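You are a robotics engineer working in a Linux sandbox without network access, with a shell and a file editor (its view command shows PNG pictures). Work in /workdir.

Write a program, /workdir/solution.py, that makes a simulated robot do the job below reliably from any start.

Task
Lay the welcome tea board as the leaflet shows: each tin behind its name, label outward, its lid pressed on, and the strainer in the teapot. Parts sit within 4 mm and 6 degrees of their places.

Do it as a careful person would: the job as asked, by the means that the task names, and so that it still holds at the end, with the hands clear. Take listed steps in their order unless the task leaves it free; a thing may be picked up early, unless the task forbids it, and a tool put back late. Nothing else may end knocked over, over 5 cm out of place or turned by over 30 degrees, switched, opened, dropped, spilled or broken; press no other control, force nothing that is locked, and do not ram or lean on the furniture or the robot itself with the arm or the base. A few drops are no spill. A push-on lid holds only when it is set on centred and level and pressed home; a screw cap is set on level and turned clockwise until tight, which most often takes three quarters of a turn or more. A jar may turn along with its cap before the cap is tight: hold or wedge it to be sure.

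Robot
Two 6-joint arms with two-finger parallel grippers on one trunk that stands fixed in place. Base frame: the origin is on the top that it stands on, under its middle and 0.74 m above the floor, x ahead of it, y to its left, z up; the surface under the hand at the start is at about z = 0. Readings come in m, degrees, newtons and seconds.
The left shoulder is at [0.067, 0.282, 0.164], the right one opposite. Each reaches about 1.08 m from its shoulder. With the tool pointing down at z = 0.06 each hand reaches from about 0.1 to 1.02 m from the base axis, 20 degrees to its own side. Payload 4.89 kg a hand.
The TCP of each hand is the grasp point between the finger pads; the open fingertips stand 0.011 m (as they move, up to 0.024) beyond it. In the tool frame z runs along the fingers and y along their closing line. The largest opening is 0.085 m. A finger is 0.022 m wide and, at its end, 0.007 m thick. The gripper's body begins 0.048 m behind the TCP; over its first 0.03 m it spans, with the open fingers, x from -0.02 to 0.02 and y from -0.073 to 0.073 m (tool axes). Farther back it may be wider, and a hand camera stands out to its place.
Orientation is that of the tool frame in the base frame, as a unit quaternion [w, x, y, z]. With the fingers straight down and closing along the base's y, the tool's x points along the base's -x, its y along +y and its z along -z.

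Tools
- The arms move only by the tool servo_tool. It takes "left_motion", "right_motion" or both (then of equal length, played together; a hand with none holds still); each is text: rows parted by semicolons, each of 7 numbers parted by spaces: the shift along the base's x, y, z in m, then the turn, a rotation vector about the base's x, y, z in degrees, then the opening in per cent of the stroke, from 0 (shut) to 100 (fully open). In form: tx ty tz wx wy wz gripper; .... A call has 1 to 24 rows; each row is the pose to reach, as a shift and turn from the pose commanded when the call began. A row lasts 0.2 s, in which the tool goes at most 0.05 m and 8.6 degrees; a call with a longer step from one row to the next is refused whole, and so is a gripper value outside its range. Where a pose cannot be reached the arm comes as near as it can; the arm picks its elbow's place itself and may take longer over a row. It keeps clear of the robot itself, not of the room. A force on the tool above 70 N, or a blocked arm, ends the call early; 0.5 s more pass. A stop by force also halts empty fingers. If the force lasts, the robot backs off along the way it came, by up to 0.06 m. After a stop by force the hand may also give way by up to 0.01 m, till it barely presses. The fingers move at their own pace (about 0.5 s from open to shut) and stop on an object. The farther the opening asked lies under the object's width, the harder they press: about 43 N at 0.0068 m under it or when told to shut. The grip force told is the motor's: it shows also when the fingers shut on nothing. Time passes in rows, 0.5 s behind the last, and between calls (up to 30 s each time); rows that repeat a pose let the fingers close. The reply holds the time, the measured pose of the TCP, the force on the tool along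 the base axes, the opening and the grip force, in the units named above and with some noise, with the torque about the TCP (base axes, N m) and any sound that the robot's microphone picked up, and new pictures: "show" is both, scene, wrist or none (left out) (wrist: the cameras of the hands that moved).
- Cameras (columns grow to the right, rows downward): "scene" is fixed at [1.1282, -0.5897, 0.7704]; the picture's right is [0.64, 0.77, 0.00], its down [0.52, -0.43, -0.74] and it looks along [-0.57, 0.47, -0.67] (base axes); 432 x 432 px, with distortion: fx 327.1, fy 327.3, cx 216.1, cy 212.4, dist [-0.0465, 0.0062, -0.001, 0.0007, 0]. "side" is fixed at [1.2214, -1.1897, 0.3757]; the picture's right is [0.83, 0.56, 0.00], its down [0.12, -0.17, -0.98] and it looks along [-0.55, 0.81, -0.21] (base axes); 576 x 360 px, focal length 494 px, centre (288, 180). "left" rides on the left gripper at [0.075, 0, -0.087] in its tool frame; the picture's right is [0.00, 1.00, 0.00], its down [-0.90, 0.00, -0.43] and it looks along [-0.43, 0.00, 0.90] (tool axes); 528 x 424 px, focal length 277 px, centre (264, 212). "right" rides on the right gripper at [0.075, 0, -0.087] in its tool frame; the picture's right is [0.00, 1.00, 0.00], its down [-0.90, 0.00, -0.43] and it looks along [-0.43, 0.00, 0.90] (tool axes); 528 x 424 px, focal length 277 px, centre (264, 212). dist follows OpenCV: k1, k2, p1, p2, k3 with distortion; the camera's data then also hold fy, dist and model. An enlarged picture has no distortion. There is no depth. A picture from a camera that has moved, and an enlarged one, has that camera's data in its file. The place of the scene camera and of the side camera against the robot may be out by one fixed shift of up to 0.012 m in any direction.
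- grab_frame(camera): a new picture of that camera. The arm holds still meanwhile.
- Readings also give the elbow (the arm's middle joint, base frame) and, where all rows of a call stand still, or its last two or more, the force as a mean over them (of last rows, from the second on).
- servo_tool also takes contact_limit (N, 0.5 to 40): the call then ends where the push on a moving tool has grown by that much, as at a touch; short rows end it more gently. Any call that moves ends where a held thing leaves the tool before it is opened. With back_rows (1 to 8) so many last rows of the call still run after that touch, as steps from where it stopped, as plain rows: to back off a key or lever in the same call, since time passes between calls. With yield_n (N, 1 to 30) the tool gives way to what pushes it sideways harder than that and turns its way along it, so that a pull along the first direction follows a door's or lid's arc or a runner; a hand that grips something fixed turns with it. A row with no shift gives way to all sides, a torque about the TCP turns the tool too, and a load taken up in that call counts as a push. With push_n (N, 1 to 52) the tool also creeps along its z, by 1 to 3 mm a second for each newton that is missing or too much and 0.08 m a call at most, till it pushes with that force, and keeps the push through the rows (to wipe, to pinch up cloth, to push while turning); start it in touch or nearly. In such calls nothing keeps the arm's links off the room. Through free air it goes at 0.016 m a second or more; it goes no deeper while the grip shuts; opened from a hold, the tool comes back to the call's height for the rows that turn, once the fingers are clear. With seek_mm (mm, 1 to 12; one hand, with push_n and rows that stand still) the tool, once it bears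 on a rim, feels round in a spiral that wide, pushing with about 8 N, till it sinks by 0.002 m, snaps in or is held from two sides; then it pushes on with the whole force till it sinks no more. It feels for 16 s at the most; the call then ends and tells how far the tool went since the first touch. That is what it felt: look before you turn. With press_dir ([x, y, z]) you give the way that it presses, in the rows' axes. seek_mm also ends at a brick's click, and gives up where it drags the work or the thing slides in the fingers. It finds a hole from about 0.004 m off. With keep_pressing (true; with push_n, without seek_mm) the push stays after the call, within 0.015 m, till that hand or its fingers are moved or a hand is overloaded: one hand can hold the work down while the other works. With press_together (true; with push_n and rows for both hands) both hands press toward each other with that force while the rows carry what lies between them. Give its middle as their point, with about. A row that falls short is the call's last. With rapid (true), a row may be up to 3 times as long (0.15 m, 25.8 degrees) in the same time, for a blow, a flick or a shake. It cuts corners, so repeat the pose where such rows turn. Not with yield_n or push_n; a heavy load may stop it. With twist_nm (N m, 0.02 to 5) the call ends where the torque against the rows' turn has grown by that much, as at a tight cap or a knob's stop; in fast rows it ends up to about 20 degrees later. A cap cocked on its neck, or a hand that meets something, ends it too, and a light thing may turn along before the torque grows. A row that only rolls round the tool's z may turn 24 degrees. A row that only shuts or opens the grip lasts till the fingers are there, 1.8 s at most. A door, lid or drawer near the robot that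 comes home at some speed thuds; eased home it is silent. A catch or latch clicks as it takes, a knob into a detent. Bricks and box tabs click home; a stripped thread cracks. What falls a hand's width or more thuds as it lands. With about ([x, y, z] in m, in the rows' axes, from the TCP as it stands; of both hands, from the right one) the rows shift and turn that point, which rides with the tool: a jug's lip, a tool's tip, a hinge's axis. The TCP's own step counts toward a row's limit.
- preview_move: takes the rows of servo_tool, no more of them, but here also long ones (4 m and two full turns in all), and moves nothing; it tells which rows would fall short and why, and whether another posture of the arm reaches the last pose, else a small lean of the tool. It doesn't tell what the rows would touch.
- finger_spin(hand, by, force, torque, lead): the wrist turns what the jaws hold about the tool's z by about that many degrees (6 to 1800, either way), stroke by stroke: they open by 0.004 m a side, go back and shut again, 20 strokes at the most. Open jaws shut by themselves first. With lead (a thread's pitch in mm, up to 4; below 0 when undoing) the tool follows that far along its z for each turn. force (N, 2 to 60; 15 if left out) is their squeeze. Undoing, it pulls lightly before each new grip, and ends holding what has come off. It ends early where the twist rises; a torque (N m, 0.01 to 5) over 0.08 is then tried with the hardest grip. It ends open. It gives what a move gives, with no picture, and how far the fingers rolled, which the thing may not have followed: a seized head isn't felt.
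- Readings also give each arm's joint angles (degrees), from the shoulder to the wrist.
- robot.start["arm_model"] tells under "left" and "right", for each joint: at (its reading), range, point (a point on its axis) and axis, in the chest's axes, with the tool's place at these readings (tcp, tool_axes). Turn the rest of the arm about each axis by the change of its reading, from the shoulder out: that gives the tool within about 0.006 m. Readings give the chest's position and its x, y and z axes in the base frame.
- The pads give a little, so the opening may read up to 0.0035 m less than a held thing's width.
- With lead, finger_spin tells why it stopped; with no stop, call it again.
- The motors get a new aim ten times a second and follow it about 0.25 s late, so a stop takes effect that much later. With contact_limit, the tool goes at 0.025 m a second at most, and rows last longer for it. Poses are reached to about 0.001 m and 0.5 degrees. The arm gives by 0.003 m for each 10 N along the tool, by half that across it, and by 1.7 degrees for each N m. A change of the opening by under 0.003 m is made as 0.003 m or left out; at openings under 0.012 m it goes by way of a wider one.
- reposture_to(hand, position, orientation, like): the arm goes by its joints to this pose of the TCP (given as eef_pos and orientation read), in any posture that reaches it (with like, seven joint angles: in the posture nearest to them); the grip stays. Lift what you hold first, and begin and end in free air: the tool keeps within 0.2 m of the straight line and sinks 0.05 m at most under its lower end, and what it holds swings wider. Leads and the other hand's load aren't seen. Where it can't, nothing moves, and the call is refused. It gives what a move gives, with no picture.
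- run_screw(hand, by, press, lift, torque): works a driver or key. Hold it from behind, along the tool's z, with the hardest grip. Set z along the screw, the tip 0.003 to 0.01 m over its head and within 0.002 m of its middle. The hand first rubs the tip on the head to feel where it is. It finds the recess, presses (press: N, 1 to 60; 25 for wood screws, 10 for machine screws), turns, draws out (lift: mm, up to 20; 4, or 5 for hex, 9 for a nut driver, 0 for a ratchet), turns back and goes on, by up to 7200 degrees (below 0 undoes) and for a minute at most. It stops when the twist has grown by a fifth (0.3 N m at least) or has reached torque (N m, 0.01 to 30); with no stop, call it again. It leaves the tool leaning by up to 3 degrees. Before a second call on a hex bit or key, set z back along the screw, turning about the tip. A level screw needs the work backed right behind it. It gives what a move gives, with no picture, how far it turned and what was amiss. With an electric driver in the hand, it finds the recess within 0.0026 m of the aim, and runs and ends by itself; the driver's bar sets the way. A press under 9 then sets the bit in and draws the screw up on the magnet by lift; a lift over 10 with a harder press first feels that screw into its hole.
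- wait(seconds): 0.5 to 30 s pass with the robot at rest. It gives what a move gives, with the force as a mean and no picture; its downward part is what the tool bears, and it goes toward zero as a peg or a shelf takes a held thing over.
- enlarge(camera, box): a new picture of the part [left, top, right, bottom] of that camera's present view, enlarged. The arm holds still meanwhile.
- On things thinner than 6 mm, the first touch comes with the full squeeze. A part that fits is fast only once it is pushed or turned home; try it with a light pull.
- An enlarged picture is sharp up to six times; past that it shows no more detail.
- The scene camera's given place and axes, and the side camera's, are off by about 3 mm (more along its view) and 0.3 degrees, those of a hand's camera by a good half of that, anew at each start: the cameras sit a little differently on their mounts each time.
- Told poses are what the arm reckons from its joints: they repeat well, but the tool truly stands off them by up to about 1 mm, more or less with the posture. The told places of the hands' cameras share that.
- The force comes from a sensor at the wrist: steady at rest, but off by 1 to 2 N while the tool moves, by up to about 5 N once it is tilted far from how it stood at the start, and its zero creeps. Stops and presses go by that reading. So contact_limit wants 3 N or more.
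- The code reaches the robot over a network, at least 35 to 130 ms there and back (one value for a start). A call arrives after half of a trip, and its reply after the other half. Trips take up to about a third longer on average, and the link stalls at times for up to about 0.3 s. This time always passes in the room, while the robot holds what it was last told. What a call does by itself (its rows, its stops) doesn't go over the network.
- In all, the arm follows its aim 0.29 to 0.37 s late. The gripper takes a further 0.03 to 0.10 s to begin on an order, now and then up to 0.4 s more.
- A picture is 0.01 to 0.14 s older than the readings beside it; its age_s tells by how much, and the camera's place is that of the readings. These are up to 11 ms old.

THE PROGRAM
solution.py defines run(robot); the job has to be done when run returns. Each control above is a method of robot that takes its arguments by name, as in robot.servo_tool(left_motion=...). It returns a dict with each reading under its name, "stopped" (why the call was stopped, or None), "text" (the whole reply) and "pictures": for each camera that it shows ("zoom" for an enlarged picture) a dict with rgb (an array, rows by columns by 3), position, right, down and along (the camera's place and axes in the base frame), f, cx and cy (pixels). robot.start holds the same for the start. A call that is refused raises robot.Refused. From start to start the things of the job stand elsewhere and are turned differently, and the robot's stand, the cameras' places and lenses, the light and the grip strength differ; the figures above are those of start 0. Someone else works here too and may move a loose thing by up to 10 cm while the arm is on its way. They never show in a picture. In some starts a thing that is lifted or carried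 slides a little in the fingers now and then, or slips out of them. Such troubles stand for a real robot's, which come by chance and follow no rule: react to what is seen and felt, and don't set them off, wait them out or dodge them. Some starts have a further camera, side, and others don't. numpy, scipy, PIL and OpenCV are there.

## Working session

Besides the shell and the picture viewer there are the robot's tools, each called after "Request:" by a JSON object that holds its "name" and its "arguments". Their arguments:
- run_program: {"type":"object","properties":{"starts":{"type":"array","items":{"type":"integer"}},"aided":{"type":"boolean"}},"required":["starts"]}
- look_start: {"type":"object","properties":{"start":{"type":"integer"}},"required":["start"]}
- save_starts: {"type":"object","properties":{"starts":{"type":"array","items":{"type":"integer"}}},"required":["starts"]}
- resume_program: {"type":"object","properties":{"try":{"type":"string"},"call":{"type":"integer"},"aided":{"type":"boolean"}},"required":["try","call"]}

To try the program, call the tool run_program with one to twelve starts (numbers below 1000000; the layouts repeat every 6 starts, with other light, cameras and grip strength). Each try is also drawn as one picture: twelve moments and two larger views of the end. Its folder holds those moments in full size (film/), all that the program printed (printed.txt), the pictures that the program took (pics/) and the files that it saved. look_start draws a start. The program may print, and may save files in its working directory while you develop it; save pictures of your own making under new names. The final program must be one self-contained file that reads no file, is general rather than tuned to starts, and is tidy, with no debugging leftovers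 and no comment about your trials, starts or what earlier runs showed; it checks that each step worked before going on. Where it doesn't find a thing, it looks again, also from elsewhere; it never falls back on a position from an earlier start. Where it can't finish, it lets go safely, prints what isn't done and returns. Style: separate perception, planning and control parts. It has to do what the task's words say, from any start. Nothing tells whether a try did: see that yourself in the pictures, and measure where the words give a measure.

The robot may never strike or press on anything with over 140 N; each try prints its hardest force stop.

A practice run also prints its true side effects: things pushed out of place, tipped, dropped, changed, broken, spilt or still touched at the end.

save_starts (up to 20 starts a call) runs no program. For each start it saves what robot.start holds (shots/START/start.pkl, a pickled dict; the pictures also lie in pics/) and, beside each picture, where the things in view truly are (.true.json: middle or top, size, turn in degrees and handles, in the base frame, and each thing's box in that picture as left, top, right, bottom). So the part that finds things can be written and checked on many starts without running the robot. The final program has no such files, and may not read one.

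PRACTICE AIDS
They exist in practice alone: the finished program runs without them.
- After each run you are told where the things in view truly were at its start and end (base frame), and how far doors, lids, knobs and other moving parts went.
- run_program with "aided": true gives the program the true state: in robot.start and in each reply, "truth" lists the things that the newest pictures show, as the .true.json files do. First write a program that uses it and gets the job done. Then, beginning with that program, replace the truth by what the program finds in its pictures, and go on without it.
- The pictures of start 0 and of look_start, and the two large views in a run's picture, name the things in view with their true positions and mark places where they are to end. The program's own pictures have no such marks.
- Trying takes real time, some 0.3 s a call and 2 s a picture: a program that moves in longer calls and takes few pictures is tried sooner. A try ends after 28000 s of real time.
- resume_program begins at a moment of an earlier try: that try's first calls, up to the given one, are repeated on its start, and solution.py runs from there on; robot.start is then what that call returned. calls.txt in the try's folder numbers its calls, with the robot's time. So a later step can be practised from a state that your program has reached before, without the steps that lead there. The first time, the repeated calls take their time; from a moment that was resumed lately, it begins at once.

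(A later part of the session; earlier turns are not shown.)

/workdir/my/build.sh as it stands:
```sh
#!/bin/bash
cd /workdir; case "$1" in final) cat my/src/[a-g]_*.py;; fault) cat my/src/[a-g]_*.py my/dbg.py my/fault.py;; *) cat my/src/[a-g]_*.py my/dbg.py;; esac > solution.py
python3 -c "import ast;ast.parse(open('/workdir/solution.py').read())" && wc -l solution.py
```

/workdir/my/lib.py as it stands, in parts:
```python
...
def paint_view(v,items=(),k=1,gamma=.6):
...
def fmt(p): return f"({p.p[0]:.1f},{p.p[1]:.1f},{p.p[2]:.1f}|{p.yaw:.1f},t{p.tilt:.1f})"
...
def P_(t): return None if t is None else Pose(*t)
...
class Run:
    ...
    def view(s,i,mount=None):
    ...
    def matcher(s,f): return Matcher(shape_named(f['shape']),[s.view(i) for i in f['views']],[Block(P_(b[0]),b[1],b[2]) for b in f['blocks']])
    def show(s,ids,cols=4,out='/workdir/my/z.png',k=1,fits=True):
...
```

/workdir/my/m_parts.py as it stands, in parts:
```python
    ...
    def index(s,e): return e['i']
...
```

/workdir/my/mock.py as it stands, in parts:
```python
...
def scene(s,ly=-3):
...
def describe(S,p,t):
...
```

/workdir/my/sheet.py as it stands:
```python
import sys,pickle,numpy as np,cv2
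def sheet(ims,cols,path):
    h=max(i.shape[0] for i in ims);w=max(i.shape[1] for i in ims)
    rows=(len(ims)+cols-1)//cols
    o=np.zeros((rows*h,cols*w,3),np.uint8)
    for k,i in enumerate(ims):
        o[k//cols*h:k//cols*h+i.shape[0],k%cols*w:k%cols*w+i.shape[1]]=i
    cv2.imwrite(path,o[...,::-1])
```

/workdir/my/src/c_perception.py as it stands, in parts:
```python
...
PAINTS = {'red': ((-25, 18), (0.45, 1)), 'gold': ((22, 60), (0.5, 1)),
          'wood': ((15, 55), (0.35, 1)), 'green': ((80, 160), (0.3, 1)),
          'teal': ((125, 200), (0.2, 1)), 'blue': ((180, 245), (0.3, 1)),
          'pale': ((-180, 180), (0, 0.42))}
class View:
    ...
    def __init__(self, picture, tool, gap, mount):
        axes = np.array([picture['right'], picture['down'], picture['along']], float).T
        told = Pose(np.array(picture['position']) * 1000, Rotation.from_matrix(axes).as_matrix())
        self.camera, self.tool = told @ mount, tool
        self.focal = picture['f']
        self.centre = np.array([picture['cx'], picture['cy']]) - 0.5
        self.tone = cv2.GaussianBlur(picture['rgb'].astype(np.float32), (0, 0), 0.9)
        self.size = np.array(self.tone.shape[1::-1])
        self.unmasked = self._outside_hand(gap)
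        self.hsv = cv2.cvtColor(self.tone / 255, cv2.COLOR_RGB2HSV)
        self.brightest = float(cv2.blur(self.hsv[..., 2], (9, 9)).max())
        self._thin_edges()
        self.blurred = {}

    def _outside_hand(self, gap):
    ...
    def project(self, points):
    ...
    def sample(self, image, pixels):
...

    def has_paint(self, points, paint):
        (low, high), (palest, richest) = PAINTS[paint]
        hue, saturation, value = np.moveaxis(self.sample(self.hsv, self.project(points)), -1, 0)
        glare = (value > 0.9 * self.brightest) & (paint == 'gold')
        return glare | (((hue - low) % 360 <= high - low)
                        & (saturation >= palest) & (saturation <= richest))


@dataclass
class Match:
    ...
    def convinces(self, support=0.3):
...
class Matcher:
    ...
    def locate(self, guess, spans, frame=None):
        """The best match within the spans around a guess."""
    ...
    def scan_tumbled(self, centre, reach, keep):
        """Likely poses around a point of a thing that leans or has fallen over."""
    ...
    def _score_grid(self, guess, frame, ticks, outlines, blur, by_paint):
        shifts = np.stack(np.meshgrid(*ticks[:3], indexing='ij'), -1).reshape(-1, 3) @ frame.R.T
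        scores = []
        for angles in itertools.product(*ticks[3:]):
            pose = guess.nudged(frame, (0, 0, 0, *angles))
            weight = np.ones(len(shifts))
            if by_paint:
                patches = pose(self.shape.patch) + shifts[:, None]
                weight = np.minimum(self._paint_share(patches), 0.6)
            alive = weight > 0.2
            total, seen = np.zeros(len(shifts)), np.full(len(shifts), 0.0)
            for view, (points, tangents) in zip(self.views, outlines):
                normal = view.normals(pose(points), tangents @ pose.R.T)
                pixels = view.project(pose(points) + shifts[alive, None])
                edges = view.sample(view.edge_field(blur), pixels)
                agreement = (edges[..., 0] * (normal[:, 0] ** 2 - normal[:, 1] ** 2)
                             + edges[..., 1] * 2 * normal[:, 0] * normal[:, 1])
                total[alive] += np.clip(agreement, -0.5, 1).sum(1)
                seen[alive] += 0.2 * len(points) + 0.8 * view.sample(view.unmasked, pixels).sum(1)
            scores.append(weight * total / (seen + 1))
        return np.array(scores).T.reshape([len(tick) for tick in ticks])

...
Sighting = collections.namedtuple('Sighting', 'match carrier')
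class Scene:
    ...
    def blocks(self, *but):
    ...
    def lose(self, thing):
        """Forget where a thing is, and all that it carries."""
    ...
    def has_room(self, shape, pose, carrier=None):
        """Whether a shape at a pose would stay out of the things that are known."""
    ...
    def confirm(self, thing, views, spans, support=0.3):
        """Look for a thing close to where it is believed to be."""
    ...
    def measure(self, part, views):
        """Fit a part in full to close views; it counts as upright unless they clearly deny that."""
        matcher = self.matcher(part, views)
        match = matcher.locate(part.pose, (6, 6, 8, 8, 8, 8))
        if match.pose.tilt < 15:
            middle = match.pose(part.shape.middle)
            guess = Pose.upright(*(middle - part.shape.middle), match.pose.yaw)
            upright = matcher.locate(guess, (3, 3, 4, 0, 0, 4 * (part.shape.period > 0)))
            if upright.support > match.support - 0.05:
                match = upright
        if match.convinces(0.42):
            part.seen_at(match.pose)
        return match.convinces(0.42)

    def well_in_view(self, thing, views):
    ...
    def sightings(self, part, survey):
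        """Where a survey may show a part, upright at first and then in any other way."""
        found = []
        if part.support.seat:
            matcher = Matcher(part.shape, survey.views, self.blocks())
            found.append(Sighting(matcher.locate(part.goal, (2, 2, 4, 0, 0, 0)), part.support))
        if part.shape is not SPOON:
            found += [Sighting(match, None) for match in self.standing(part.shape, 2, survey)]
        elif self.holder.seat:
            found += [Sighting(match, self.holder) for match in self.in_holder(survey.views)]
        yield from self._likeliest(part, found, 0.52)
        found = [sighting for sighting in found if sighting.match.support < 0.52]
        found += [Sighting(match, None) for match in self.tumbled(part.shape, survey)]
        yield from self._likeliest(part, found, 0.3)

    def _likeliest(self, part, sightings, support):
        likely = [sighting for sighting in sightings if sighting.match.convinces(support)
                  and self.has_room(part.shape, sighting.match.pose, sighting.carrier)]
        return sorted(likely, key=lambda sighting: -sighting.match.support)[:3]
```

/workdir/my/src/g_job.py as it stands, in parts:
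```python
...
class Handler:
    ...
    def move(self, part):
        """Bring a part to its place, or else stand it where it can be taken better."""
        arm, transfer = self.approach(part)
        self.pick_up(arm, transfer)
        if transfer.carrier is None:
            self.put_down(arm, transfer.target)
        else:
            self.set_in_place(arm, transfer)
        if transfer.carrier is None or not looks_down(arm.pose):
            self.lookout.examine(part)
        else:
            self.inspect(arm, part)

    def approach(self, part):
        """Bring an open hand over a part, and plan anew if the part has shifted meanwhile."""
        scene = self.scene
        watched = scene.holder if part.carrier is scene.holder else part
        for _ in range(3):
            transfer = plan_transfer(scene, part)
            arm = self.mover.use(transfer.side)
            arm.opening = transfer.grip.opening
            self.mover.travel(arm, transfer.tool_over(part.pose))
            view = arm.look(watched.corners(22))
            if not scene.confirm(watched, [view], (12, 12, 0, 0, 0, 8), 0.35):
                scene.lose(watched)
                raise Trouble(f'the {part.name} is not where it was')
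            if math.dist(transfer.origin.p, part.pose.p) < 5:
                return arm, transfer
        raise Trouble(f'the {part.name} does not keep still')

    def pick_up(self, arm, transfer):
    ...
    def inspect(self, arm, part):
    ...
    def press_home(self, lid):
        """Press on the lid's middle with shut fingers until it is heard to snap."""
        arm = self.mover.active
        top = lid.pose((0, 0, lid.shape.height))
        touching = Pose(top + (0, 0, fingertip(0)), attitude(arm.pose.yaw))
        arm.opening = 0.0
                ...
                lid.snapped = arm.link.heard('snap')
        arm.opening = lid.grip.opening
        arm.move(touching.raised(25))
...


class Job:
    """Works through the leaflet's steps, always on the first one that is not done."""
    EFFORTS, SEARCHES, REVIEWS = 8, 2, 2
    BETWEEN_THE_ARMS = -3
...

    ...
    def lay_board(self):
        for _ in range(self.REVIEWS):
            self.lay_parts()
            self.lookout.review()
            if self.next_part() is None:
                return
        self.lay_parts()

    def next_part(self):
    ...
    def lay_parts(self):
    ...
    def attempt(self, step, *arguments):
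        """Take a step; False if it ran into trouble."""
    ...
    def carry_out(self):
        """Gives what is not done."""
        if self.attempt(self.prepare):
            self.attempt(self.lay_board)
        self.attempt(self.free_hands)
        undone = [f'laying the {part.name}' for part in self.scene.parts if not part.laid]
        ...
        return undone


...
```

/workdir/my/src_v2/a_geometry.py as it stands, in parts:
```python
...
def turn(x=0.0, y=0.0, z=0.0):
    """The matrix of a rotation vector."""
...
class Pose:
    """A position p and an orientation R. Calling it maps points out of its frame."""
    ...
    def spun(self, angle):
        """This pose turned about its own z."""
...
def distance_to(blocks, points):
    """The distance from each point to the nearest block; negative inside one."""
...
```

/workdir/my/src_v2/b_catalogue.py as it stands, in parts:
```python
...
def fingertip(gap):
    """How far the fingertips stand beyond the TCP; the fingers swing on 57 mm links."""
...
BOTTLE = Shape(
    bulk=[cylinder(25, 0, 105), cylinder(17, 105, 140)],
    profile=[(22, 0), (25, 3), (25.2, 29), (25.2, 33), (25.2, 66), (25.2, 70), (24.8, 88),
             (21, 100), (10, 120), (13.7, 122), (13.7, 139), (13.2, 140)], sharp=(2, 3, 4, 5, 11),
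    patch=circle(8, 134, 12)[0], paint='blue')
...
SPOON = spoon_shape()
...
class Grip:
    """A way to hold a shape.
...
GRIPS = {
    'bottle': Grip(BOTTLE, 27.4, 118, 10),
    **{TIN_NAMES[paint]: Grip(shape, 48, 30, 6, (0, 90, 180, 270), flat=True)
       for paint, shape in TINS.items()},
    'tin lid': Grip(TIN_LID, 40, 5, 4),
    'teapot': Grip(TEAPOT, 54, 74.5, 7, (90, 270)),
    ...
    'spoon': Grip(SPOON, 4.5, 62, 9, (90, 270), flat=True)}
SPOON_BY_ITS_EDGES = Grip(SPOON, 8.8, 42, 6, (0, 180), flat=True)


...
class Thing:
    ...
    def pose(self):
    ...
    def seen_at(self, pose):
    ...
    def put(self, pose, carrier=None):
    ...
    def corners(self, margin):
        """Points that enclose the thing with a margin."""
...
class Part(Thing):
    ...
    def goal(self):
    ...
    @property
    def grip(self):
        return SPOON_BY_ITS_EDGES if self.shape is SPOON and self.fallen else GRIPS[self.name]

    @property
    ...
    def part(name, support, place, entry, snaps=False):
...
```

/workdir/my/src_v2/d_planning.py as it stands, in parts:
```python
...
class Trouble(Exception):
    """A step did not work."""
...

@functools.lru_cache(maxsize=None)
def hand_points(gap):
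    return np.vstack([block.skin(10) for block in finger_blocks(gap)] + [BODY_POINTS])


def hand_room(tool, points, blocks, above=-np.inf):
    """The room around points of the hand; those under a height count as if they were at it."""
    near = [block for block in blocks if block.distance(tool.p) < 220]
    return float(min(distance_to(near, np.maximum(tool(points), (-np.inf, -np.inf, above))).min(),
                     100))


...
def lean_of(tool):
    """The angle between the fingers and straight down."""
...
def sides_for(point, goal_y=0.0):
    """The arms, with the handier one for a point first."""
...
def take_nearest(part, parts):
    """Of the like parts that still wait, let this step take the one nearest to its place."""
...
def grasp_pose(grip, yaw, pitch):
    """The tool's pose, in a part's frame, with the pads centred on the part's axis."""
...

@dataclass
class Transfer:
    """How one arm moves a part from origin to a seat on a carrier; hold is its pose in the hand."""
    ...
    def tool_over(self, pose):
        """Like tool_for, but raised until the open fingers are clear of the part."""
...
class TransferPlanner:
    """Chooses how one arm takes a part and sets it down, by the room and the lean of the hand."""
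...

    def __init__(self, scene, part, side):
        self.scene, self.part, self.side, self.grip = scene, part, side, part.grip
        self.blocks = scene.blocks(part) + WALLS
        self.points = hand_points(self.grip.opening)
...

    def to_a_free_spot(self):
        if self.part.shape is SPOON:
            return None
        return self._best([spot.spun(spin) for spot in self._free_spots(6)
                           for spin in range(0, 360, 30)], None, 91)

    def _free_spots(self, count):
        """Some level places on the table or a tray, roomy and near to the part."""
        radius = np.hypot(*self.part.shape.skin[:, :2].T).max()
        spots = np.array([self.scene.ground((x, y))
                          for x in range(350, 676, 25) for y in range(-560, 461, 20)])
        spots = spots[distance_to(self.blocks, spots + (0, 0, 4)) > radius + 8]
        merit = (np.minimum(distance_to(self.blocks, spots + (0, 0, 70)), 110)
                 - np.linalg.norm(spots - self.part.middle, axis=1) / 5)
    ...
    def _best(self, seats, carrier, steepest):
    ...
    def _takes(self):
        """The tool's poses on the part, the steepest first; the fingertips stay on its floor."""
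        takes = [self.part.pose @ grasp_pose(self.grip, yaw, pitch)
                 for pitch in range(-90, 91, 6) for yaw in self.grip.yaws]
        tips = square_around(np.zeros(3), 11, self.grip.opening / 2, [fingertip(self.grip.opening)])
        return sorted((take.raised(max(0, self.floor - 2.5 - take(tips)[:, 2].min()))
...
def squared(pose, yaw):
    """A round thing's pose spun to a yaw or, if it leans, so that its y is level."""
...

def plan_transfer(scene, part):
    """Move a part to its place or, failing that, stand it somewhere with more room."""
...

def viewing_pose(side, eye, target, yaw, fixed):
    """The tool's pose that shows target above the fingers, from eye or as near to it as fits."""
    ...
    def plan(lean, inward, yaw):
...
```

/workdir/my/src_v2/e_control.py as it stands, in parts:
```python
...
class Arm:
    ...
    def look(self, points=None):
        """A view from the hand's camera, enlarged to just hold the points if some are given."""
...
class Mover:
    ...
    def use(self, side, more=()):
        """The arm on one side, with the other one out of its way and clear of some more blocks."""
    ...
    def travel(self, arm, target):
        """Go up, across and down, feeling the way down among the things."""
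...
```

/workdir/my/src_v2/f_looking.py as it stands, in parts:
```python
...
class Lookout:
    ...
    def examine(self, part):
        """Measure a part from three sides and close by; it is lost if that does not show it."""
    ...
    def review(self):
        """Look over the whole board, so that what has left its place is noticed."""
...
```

View /workdir/my/z.png

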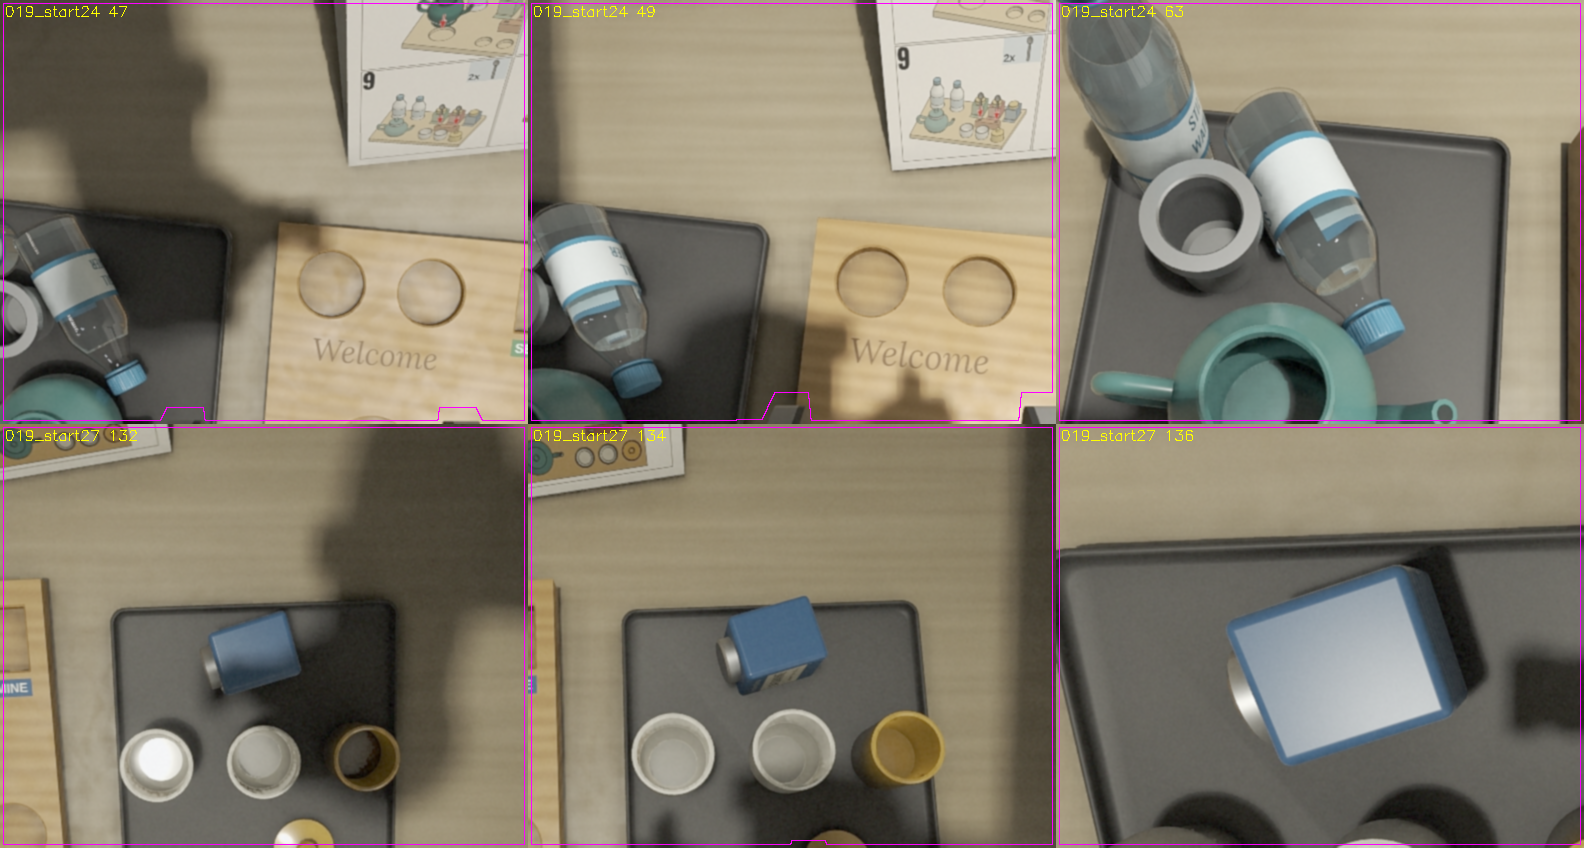

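```bash
cd /workdir/my; cat > t7.py <<'EOF'
from lib import *
def case(run,ids,shape,centre):
    r=Run(run);f=[f for f in r.D['fits'] if f['views']==list(ids) and f['shape']==shape][-1]
    return r,r.matcher(f),np.array(centre,float)
if __name__=='__main__':
  for c in (('019_start27',(132,134),'TIN_blue',(411,280,0)),('019_start24',(47,49),'BOTTLE',(355,-276,0))):
    r,m,centre=case(*c);t=time.time();g=m.scan_tumbled(centre,150,16);print('scan',time.time()-t);t=time.time()
    for q in g:
        x=m.locate(q,(4,4,8,8,8,8));print(fmt(q),q(m.shape.middle),'->',fmt(x.pose),x.pose(m.shape.middle),'%.2f %.2f'%(x.support,x.paint))
    print(time.time()-t)
EOF
python3 t7.py
```

```text
scan 33.92565846443176
(437.0,251.6,84.6|108.7,t135.0) [421.   270.    60.19] -> (433.6,261.0,86.5|106.4,t145.4) [418.64 273.69  58.07] 0.41 1.00
(404.0,302.4,27.0|-69.7,t90.0) [416. 270.  27.] -> (405.2,302.7,29.2|-73.3,t90.2) [415.07 269.63  29.1 ] 0.48 0.85
(417.3,276.3,74.0|-164.1,t165.0) [411.   270.    40.72] -> (415.1,275.9,63.8|-162.8,t166.0) [407.09 273.53  30.28] 0.39 0.82
(427.0,251.6,67.6|108.7,t135.0) [411.   270.    43.19] -> (420.2,254.0,62.1|100.8,t138.2) [407.43 273.17  36.44] 0.33 0.88
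(426.3,243.3,41.7|108.0,t105.0) [416.   275.    32.78] -> (423.4,243.4,35.2|106.9,t105.0) [413.74 275.24  26.25] 0.33 0.93
(455.7,271.5,77.1|132.4,t120.0) [426.   275.    59.89] -> (453.6,274.2,81.4|127.2,t129.0) [426.97 277.14  59.64] 0.30 1.00
(463.6,268.1,65.8|143.9,t105.0) [431.   275.    56.88] -> (460.3,273.6,70.1|140.2,t111.6) [428.32 275.97  57.39] 0.27 1.00
(456.0,281.4,77.1|-162.8,t120.0) [431.   265.    59.89] -> (455.0,282.9,80.4|-161.2,t120.8) [430.42 266.42  62.7 ] 0.23 0.70
(424.6,206.4,60.1|90.6,t120.0) [416.   235.    42.89] -> (420.6,206.5,56.3|91.8,t121.4) [411.71 234.54  38.31] 0.24 0.50
(412.6,310.9,71.2|-168.8,t150.0) [406.   295.    41.36] -> (407.0,311.8,69.1|-160.4,t152.6) [403.44 296.37  38.48] 0.24 0.88
(404.2,202.6,30.1|82.8,t60.0) [416.   230.    47.39] -> (409.7,205.5,31.7|91.8,t52.6) [418.19 231.6   52.66] 0.22 0.57
(371.1,270.0,70.8|-0.0,t120.0) [401.   270.    53.53] -> (373.7,265.4,72.1|5.9,t122.5) [402.58 268.88  53.52] 0.18 1.00
(409.5,319.1,67.6|-149.0,t135.0) [406.   295.    43.19] -> (407.9,319.8,65.6|-146.8,t135.6) [405.36 295.83  40.94] 0.17 0.93
(423.2,287.8,71.2|78.7,t150.0) [411.   300.    41.36] -> (422.4,284.3,66.6|91.5,t146.7) [409.06 297.77  37.73] 0.23 0.47
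(426.9,311.6,71.2|175.9,t150.0) [411.   305.    41.36] -> (424.3,311.7,68.7|-177.0,t149.6) [408.35 304.72  38.96] 0.17 0.55
(375.0,293.4,67.6|-71.3,t135.0) [391.   275.    43.19] -> (377.4,291.9,66.5|-74.2,t137.7) [392.74 274.48  40.96] 0.13 0.78
2.269497871398926
scan 13.532567024230957
(358.5,-454.5,27.5|28.6,t90.0) [ 420.   -421.     27.51] -> (358.1,-450.6,27.6|26.8,t88.4) [ 420.48 -418.99   29.52] 0.50 1.00
(355.5,-448.2,27.5|22.9,t90.0) [ 420.   -421.     27.51] -> (358.1,-450.5,27.4|27.0,t88.3) [ 420.44 -418.76   29.47] 0.51 1.00
(366.2,-444.3,26.7|29.5,t75.0) [ 425.  -411.    44.8] -> (358.8,-452.0,29.2|26.4,t88.7) [ 421.57 -420.98   30.72] 0.27 1.00
(358.0,-443.1,55.7|23.6,t105.0) [ 420.   -416.     37.54] -> (357.3,-450.3,34.1|27.1,t95.3) [ 419.42 -418.61   27.66] 0.41 1.00
(378.1,-439.4,24.2|39.3,t60.0) [ 425.   -401.     59.23] -> (372.2,-445.5,25.4|36.5,t68.4) [ 424.41 -406.62   51.15] 0.34 0.83
(368.1,-439.4,41.2|39.3,t60.0) [ 415.   -401.     76.23] -> (378.8,-439.4,20.3|40.9,t52.6) [ 419.54 -401.58   62.89] 0.23 0.46
(376.0,-407.9,114.0|8.0,t135.0) [ 425.   -401.     64.52] -> (376.5,-410.2,112.2|7.0,t132.7) [ 427.54 -403.49   64.74] 0.17 1.00
(400.7,-384.0,132.7|-11.6,t150.0) [ 435.   -391.     72.12] -> (405.8,-381.4,125.7|-13.7,t154.1) [ 435.06 -390.19   62.71] 0.15 0.46
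(382.1,-422.8,37.3|40.0,t45.0) [ 420.   -391.     86.83] -> (375.8,-432.7,43.4|42.3,t51.8) [ 416.38 -395.54   86.68] 0.24 0.42
(400.7,-374.0,149.7|-11.6,t150.0) [ 435.   -381.     89.12] -> (412.9,-365.9,151.3|-15.6,t159.3) [ 432.62 -380.93   85.82] 0.18 0.00
(421.9,-412.8,37.3|48.0,t45.0) [ 455.   -376.     86.83] -> (426.4,-416.0,33.8|50.6,t43.9) [ 456.49 -377.89   84.21] 0.14 0.71
(526.6,-433.8,149.7|139.4,t150.0) [ 500.   -411.     89.12] -> (519.4,-425.6,147.9|139.2,t155.4) [ 497.94 -405.84   84.32] 0.21 0.79
(511.7,-417.9,159.6|157.5,t165.0) [ 495.   -411.     92.01] -> (515.9,-425.7,146.6|156.0,t158.3) [ 496.38 -408.62   81.57] 0.24 1.00
(416.9,-422.8,20.3|48.0,t45.0) [ 450.   -386.     69.83] -> (417.7,-428.8,17.4|53.2,t46.9) [ 449.78 -389.     65.22] 0.11 0.50
(507.8,-418.8,159.6|135.0,t165.0) [ 495.   -406.     92.01] -> (504.5,-422.2,163.5|132.3,t163.4) [ 500.32 -402.63   96.37] 0.26 0.00
(512.8,-428.8,142.6|135.0,t165.0) [ 500.   -416.     75.01] -> (519.0,-432.3,134.2|135.8,t155.7) [ 496.4  -414.54   70.36] 0.24 1.00
2.697722911834717
```

```bash
cd /workdir/my; python3 - <<'EOF'
from lib import *
a=Run('019_start24');b=Run('019_start27')
ims=a.show([58,60,63],out=None)
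f=[f for f in b.D['fits'] if f['shape']=='TIN_blue'][-1];m=b.matcher(f);m.views=[b.view(i) for i in (136,138,141)]
x=m.locate(Pose((405.2,302.7,29.2),turn(z=-73.3)@turn(y=90)),(6,6,8,8,8,8));print(fmt(x.pose),x.pose(m.shape.middle),x.support,x.paint)
y=m.locate(P_(f['pose']),(6,6,8,8,8,8));print(fmt(y.pose),y.support,y.paint)
ims+=[paint_view(v,[(m.shape,x.pose,m.blocks)]) for v in m.views]
sheet(ims,3,'z.png')
EOF
```

```text
(405.6,302.1,30.2|-73.2,t90.1) [415.52 269.05  30.14] 0.5783646199991566 0.5833333333333334
(400.4,311.6,84.2|-88.2,t162.4) 0.2025021877151123 0.36666666666666664
```

View /workdir/my/z.png

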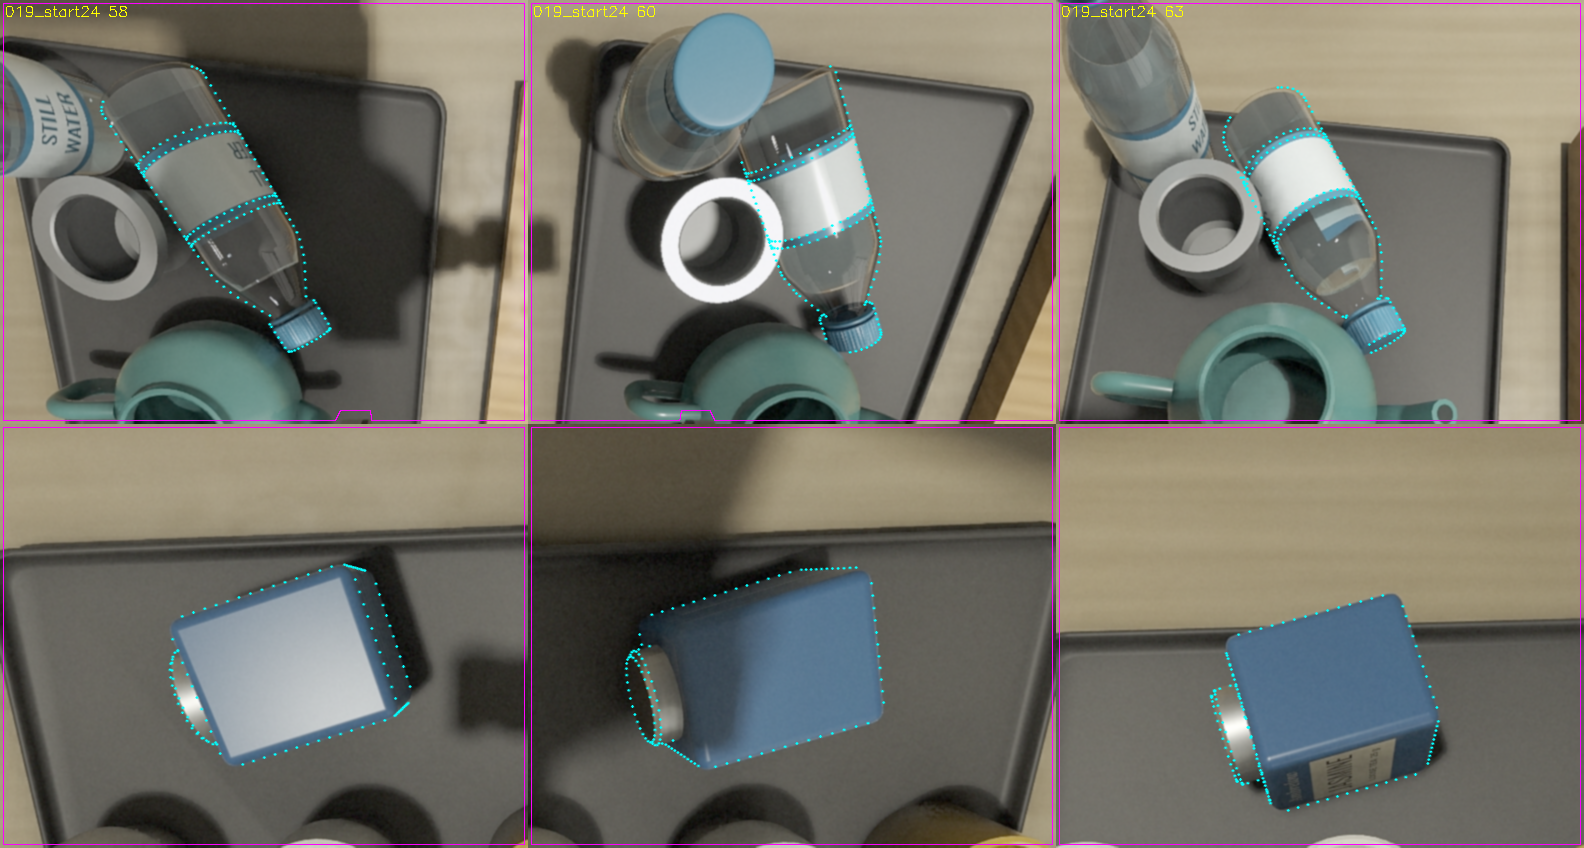

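```bash
cd /workdir/my; cat > ed.py <<'EOF'
import glob
def sub(k,a,b,n=1):
    f=glob.glob(f'/workdir/my/src/{k}_*.py')[0] if len(k)==1 else k
    s=open(f).read(); assert s.count(a)>=1,(f,a); assert n!=1 or s.count(a)==1,('ambiguous',a); open(f,'w').write(s.replace(a,b))
EOF
python3 - <<'EOF'
from ed import sub
sub('b',"SPOON_BY_ITS_EDGES = Grip(SPOON, 8.8, 42, 6, (0, 180), flat=True)\n","""GRIPS_WHEN_FALLEN = {
    'bottle': [GRIPS['bottle'], Grip(BOTTLE, 50, 52, 7)],
    'spoon': [Grip(SPOON, 8.8, 42, 6, (0, 180), flat=True)]}
""")
sub('b',"""    def grip(self):
        return SPOON_BY_ITS_EDGES if self.shape is SPOON and self.fallen else GRIPS[self.name]
""","""    def grips(self):
        usual = [GRIPS[self.name]]
        return GRIPS_WHEN_FALLEN.get(self.name, usual) if self.fallen else usual
""")
sub('g',"arm.opening = lid.grip.opening","arm.opening = GRIPS[lid.name].opening")
sub('d',"""    def __init__(self, scene, part, side):
        self.scene, self.part, self.side, self.grip = scene, part, side, part.grip
""","""    def __init__(self, scene, part, side, grip):
        self.scene, self.part, self.side, self.grip = scene, part, side, grip
""")
sub('d',"""        takes = [self.part.pose @ grasp_pose(self.grip, yaw, pitch)
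                 for pitch in range(-90, 91, 6) for yaw in self.grip.yaws]
""","""        takes = [self.part.pose @ grasp for grasp in grasps(self.grip)]
""")
sub('d',"""@dataclass
class Transfer:""","""@functools.lru_cache(maxsize=None)
def grasps(grip):
    \"\"\"The grasps of a grip in which only the pads touch the part.\"\"\"
    points = hand_points(grip.width)
    palm = points[points[:, 2] < fingertip(grip.width) - 50]
    poses = [grasp_pose(grip, yaw, pitch) for pitch in range(-90, 91, 6) for yaw in grip.yaws]
    return [pose for pose in poses if distance_to(grip.shape.bulk, pose(palm)).min() > 0]


@dataclass
class Transfer:""")
s=open('src/d_planning.py').read()
a=s.index("def plan_transfer(");b=s.index("def viewing_pose(")
s=s[:a]+'''def first_transfer(scene, part, *plans):
    """The transfer by the first of some plans that works with any arm and grip, or None."""
    if not part.shape.period:
        part.seen_at(squared(part.pose, part.goal.yaw))
    planners = [TransferPlanner(scene, part, side, grip)
                for side in sides_for(part.middle, part.goal.p[1]) for grip in part.grips]
    return next(filter(None, (plan(planner) for plan in plans for planner in planners)), None)


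def plan_transfer(scene, part):
    """Move a part to its place; failing that, stand it or a close neighbour somewhere roomier."""
    def gap_to(other):
        return distance_to(other.blocks(), part.pose(part.shape.skin)).min()

    transfer = first_transfer(scene, part, TransferPlanner.to_its_place,
                              TransferPlanner.to_a_free_spot)
    loose = [other for other in scene.parts if other is not part and other.carrier is None]
    for other in sorted(loose, key=gap_to):
        if transfer is None and gap_to(other) < 45:
            transfer = first_transfer(scene, other, TransferPlanner.to_a_free_spot)
    if transfer is None:
        raise Trouble(f'there is no room to move the {part.name}')
    return transfer


'''+s[b:]
open('src/d_planning.py','w').write(s)
sub('d',"sides_for(part.middle, part.goal.p[1]) for grip","sides_for(part.middle, scene.board.pose(part.board_place)[1]) for grip") if False else None
sub('g','''        """Bring a part to its place, or else stand it where it can be taken better."""
        arm, transfer = self.approach(part)
''','''        """Bring a part to its place, or else make the move that lets it be taken better."""
        arm, transfer = self.approach(part)
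''')
sub('g',"""            self.lookout.examine(part)
        else:
            self.inspect(arm, part)
""","""            self.lookout.examine(transfer.part)
        else:
            self.inspect(arm, transfer.part)
""")
sub('g',"""        scene = self.scene
        watched = scene.holder if part.carrier is scene.holder else part
        for _ in range(3):
            transfer = plan_transfer(scene, part)
            arm = self.mover.use(transfer.side)
            arm.opening = transfer.grip.opening
            self.mover.travel(arm, transfer.tool_over(part.pose))
            view = arm.look(watched.corners(22))
            if not scene.confirm(watched, [view], (12, 12, 0, 0, 0, 8), 0.35):
                scene.lose(watched)
                raise Trouble(f'the {part.name} is not where it was')
            if math.dist(transfer.origin.p, part.pose.p) < 5:
                return arm, transfer
        raise Trouble(f'the {part.name} does not keep still')
""","""        scene = self.scene
        for _ in range(3):
            transfer = plan_transfer(scene, part)
            arm, taken = self.mover.use(transfer.side), transfer.part
            arm.opening = transfer.grip.opening
            self.mover.travel(arm, transfer.tool_over(taken.pose))
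            watched = scene.holder if taken.carrier is scene.holder else taken
            if not scene.confirm(watched, [arm.look(watched.corners(22))], (12, 12, 0, 0, 0, 8),
                                 0.22 if taken.fallen else 0.35):
                scene.lose(watched)
                raise Trouble(f'the {taken.name} is not where it was')
            if math.dist(transfer.origin.p, taken.pose.p) < 5:
                return arm, transfer
        raise Trouble(f'the {part.name} does not keep still')
""")
sub('g',"        if part.shape is not SPOON:\n            match = locate_gripped","        if part.shape is not SPOON and not part.fallen:\n            match = locate_gripped")
sub('g',"""        for _ in range(self.REVIEWS):
            self.lay_parts()
            self.lookout.review()
            if self.next_part() is None:
                return
        self.lay_parts()
""","""        for _ in range(self.PASSES):
            if self.next_part():
                self.lay_parts()
                self.attempt(self.lookout.review)
                self.efforts.clear()
""")
sub('g',"EFFORTS, SEARCHES, REVIEWS = 8, 2, 2","PASSES, EFFORTS, SEARCHES = 3, 8, 2")
sub('g',"""        if self.attempt(self.prepare):
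            self.attempt(self.lay_board)
""","""        if self.attempt(self.prepare):
            self.lay_board()
""")
sub('c',"""        if match.convinces(0.42):
            part.seen_at(match.pose)
        return match.convinces(0.42)
""","""        if match.convinces(0.33):
            part.seen_at(match.pose)
        return match.convinces(0.33)
""")
sub('c',"""        likely = [sighting for sighting in sightings if sighting.match.convinces(support)
                  and self.has_room(part.shape, sighting.match.pose, sighting.carrier)]
        return sorted(likely, key=lambda sighting: -sighting.match.support)[:3]
""","""        likely = []
        for match, carrier in sorted(sightings, key=lambda sighting: -sighting.match.support):
            ends = match.pose([(0, 0, 0), (0, 0, 60)])
            repeated = any(np.allclose(other.pose([(0, 0, 0), (0, 0, 60)]), ends, atol=6)
                           for other, _ in likely)
            if (match.convinces(support) and not repeated
                    and self.has_room(part.shape, match.pose, carrier)):
                likely.append(Sighting(match, carrier))
        return likely[:3]
""")
sub('c',"""        self.blurred = {}
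""","""        self.blurred, self.painted = {}, {}
""")
sub('c',"""    def has_paint(self, points, paint):
        (low, high), (palest, richest) = PAINTS[paint]
        hue, saturation, value = np.moveaxis(self.sample(self.hsv, self.project(points)), -1, 0)
        glare = (value > 0.9 * self.brightest) & (paint == 'gold')
        return glare | (((hue - low) % 360 <= high - low)
                        & (saturation >= palest) & (saturation <= richest))
""","""    def has_paint(self, points, paint):
        if paint not in self.painted:
            (low, high), (palest, richest) = PAINTS[paint]
            hue, saturation, value = np.moveaxis(self.hsv, -1, 0)
            glare = (value > 0.9 * self.brightest) & (paint == 'gold')
            self.painted[paint] = glare | (((hue - low) % 360 <= high - low)
                                           & (saturation >= palest) & (saturation <= richest))
        return self.sample(self.painted[paint], self.project(points))
""")
sub('c',"patches = pose(self.shape.patch) + shifts[:, None]","patches = pose(self.shape.patch[::2]) + shifts[:, None]")
EOF
python3 t7.py | grep -A2 scan; python3 - <<'EOF'
from mock import *
for n,g in list(GRIPS.items())+[(n,g) for n,l in GRIPS_WHEN_FALLEN.items() for g in l]:
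    ps=sorted({round(lean_of(p)) for p in grasps(g)});print(n,g.width,len(grasps(g)),ps[:1],ps[-1:],len(ps))
S=scene(0);b=S.parts[0];take_nearest(b,S.parts);b.put(Pose((357.6,-449.1,31.5),turn(z=26.1)@turn(y=90.2)));S.parts[9].put(Pose((426.8,-475.3,6)))
for i in range(4):
    t0=time.time();t=plan_transfer(S,b);print(describe(S,t.part,t)[2],t.grip.width,fmt(t.target),round(time.time()-t0,1));t.part.put(t.target,t.carrier)
    if b.in_place: break
EOF
```

```text
scan 19.70219373703003
(437.0,251.6,84.6|108.7,t135.0) [421.   270.    60.19] -> (433.6,261.0,86.5|106.4,t145.4) [418.64 273.69  58.07] 0.41 1.00
(404.0,302.4,27.0|-69.7,t90.0) [416. 270.  27.] -> (405.2,302.7,29.2|-73.3,t90.2) [415.07 269.63  29.1 ] 0.48 0.85
--
scan 7.29350209236145
(358.5,-454.5,27.5|28.6,t90.0) [ 420.   -421.     27.51] -> (358.1,-450.6,27.6|26.8,t88.4) [ 420.48 -418.99   29.52] 0.50 1.00
(355.5,-448.2,27.5|22.9,t90.0) [ 420.   -421.     27.51] -> (358.1,-450.5,27.4|27.0,t88.3) [ 420.44 -418.76   29.47] 0.51 1.00
bottle 27.4 744 [0] [90] 16
sencha tin 48 124 [0] [90] 16
breakfast tin 48 124 [0] [90] 16
jasmine tin 48 124 [0] [90] 16
tin lid 40 744 [0] [90] 16
teapot 54 62 [0] [90] 16
strainer 58 744 [0] [90] 16
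cup 55 744 [0] [90] 16
sugar jar 50 744 [0] [90] 16
jar lid 17.6 744 [0] [90] 16
teapot lid 17.6 744 [0] [90] 16
spoon 4.5 62 [0] [90] 16
bottle 27.4 744 [0] [90] 16
bottle 50 480 [36] [90] 10
spoon 8.8 48 [6] [90] 12
strainer      right FREE yaw   -21>  -45 lean  24> 24 hand   4  16 arm  25  24 min  24 h 178 58 (400.0,-360.0,6.0|-30.0,t0.0) 3.5
bottle        right FREE yaw    55>   60 lean   6>  6 hand  74  82 arm  22  30 min  20 h 236 27.4 (675.0,-560.0,0.0|-0.0,t0.0) 2.7
strainer      right FREE yaw   -51>  -45 lean   0>  0 hand  19  15 arm  40  40 min  40 h 92 58 (400.0,-360.0,6.0|-0.0,t0.0) 1.8
strainer      right FREE yaw   -51>  -45 lean   0>  0 hand  19  15 arm  40  40 min  40 h 92 58 (400.0,-360.0,6.0|-0.0,t0.0) 1.5
```

```bash
cd /workdir/my; python3 - <<'EOF'
from ed import sub
sub('d','''    def to_a_free_spot(self):
        if self.part.shape is SPOON:
            return None
        return self._best([spot.spun(spin) for spot in self._free_spots(6)
                           for spin in range(0, 360, 30)], None, 91)

    def _free_spots(self, count):
        """Some level places on the table or a tray, roomy and near to the part."""
''','''    def to_a_free_spot(self, shunned=()):
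        if self.part.shape is SPOON:
            return None
        return self._best([spot.spun(spin) for spot in self._free_spots(6, shunned)
                           for spin in range(0, 360, 30)], None, 91)

    def _free_spots(self, count, shunned):
        """Some level places, roomy and near to the part but well away from the shunned blocks."""
''')
sub('d',"""        spots = spots[distance_to(self.blocks, spots + (0, 0, 4)) > radius + 8]
""","""        spots = spots[(distance_to(self.blocks, spots + (0, 0, 4)) > radius + 8)
                      & (distance_to(shunned, spots) > radius + 90)]
""")
sub('d',"""            transfer = first_transfer(scene, other, TransferPlanner.to_a_free_spot)
""","""            transfer = first_transfer(scene, other,
                                      lambda planner: planner.to_a_free_spot(part.blocks()))
""")
EOF
cat > t8.py <<'EOF'
from mock import *
def go(S,b,n=4):
    for i in range(n):
        t0=time.time()
        try: t=plan_transfer(S,b)
        except Trouble as e: print('   ',e,round(time.time()-t0,1));return False
        print('   ',describe(S,t.part,t)[2],t.grip.width,fmt(t.target),round(time.time()-t0,1));t.part.put(t.target,t.carrier)
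        if b.in_place: return True
if __name__=='__main__':
    S=scene(0);b=S.parts[0];take_nearest(b,S.parts);b.put(Pose((357.6,-449.1,31.5),turn(z=26.1)@turn(y=90.2)));S.parts[9].put(Pose((426.8,-475.3,6)))
    go(S,b)
    S=scene(3)
    for p in S.parts[:4]: take_nearest(p,S.parts);p.put(p.goal,p.support)
    b=S.parts[4];b.put(Pose((405.6,302.1,30.2),turn(z=-73.2)@turn(y=90)));go(S,b)
EOF
python3 t8.py
```

```text
    strainer      right FREE yaw   -21>  -15 lean  24> 24 hand   4  22 arm  25  76 min  24 h 173 58 (350.0,140.0,0.0|-0.0,t0.0) 4.1
    bottle        right FREE yaw  -154>  -60 lean   0> 90 hand   8  22 arm  25  33 min  23 h 272 50 (675.0,-280.0,0.0|120.0,t0.0) 1.7
    bottle        right  yaw    -5>   -5 lean   0>  0 hand  72 100 arm  20 106 min  20 h 185 27.4 (407.8,-147.7,10.0|-5.0,t0.0) 0.2
    jasmine tin   left  FREE yaw   -73>   60 lean  36> 54 hand   4  11 arm  60  41 min  41 h 113 48 (425.0,240.0,6.0|60.0,t0.0) 2.3
    jasmine tin   left   yaw   -30>  -87 lean   0>  0 hand  15  20 arm  62  87 min  62 h 112 48 (402.7,68.6,10.0|3.0,t0.0) 0.1
```

```bash
cd /workdir/my; ./build.sh fault
```

```text
2213 solution.py
```

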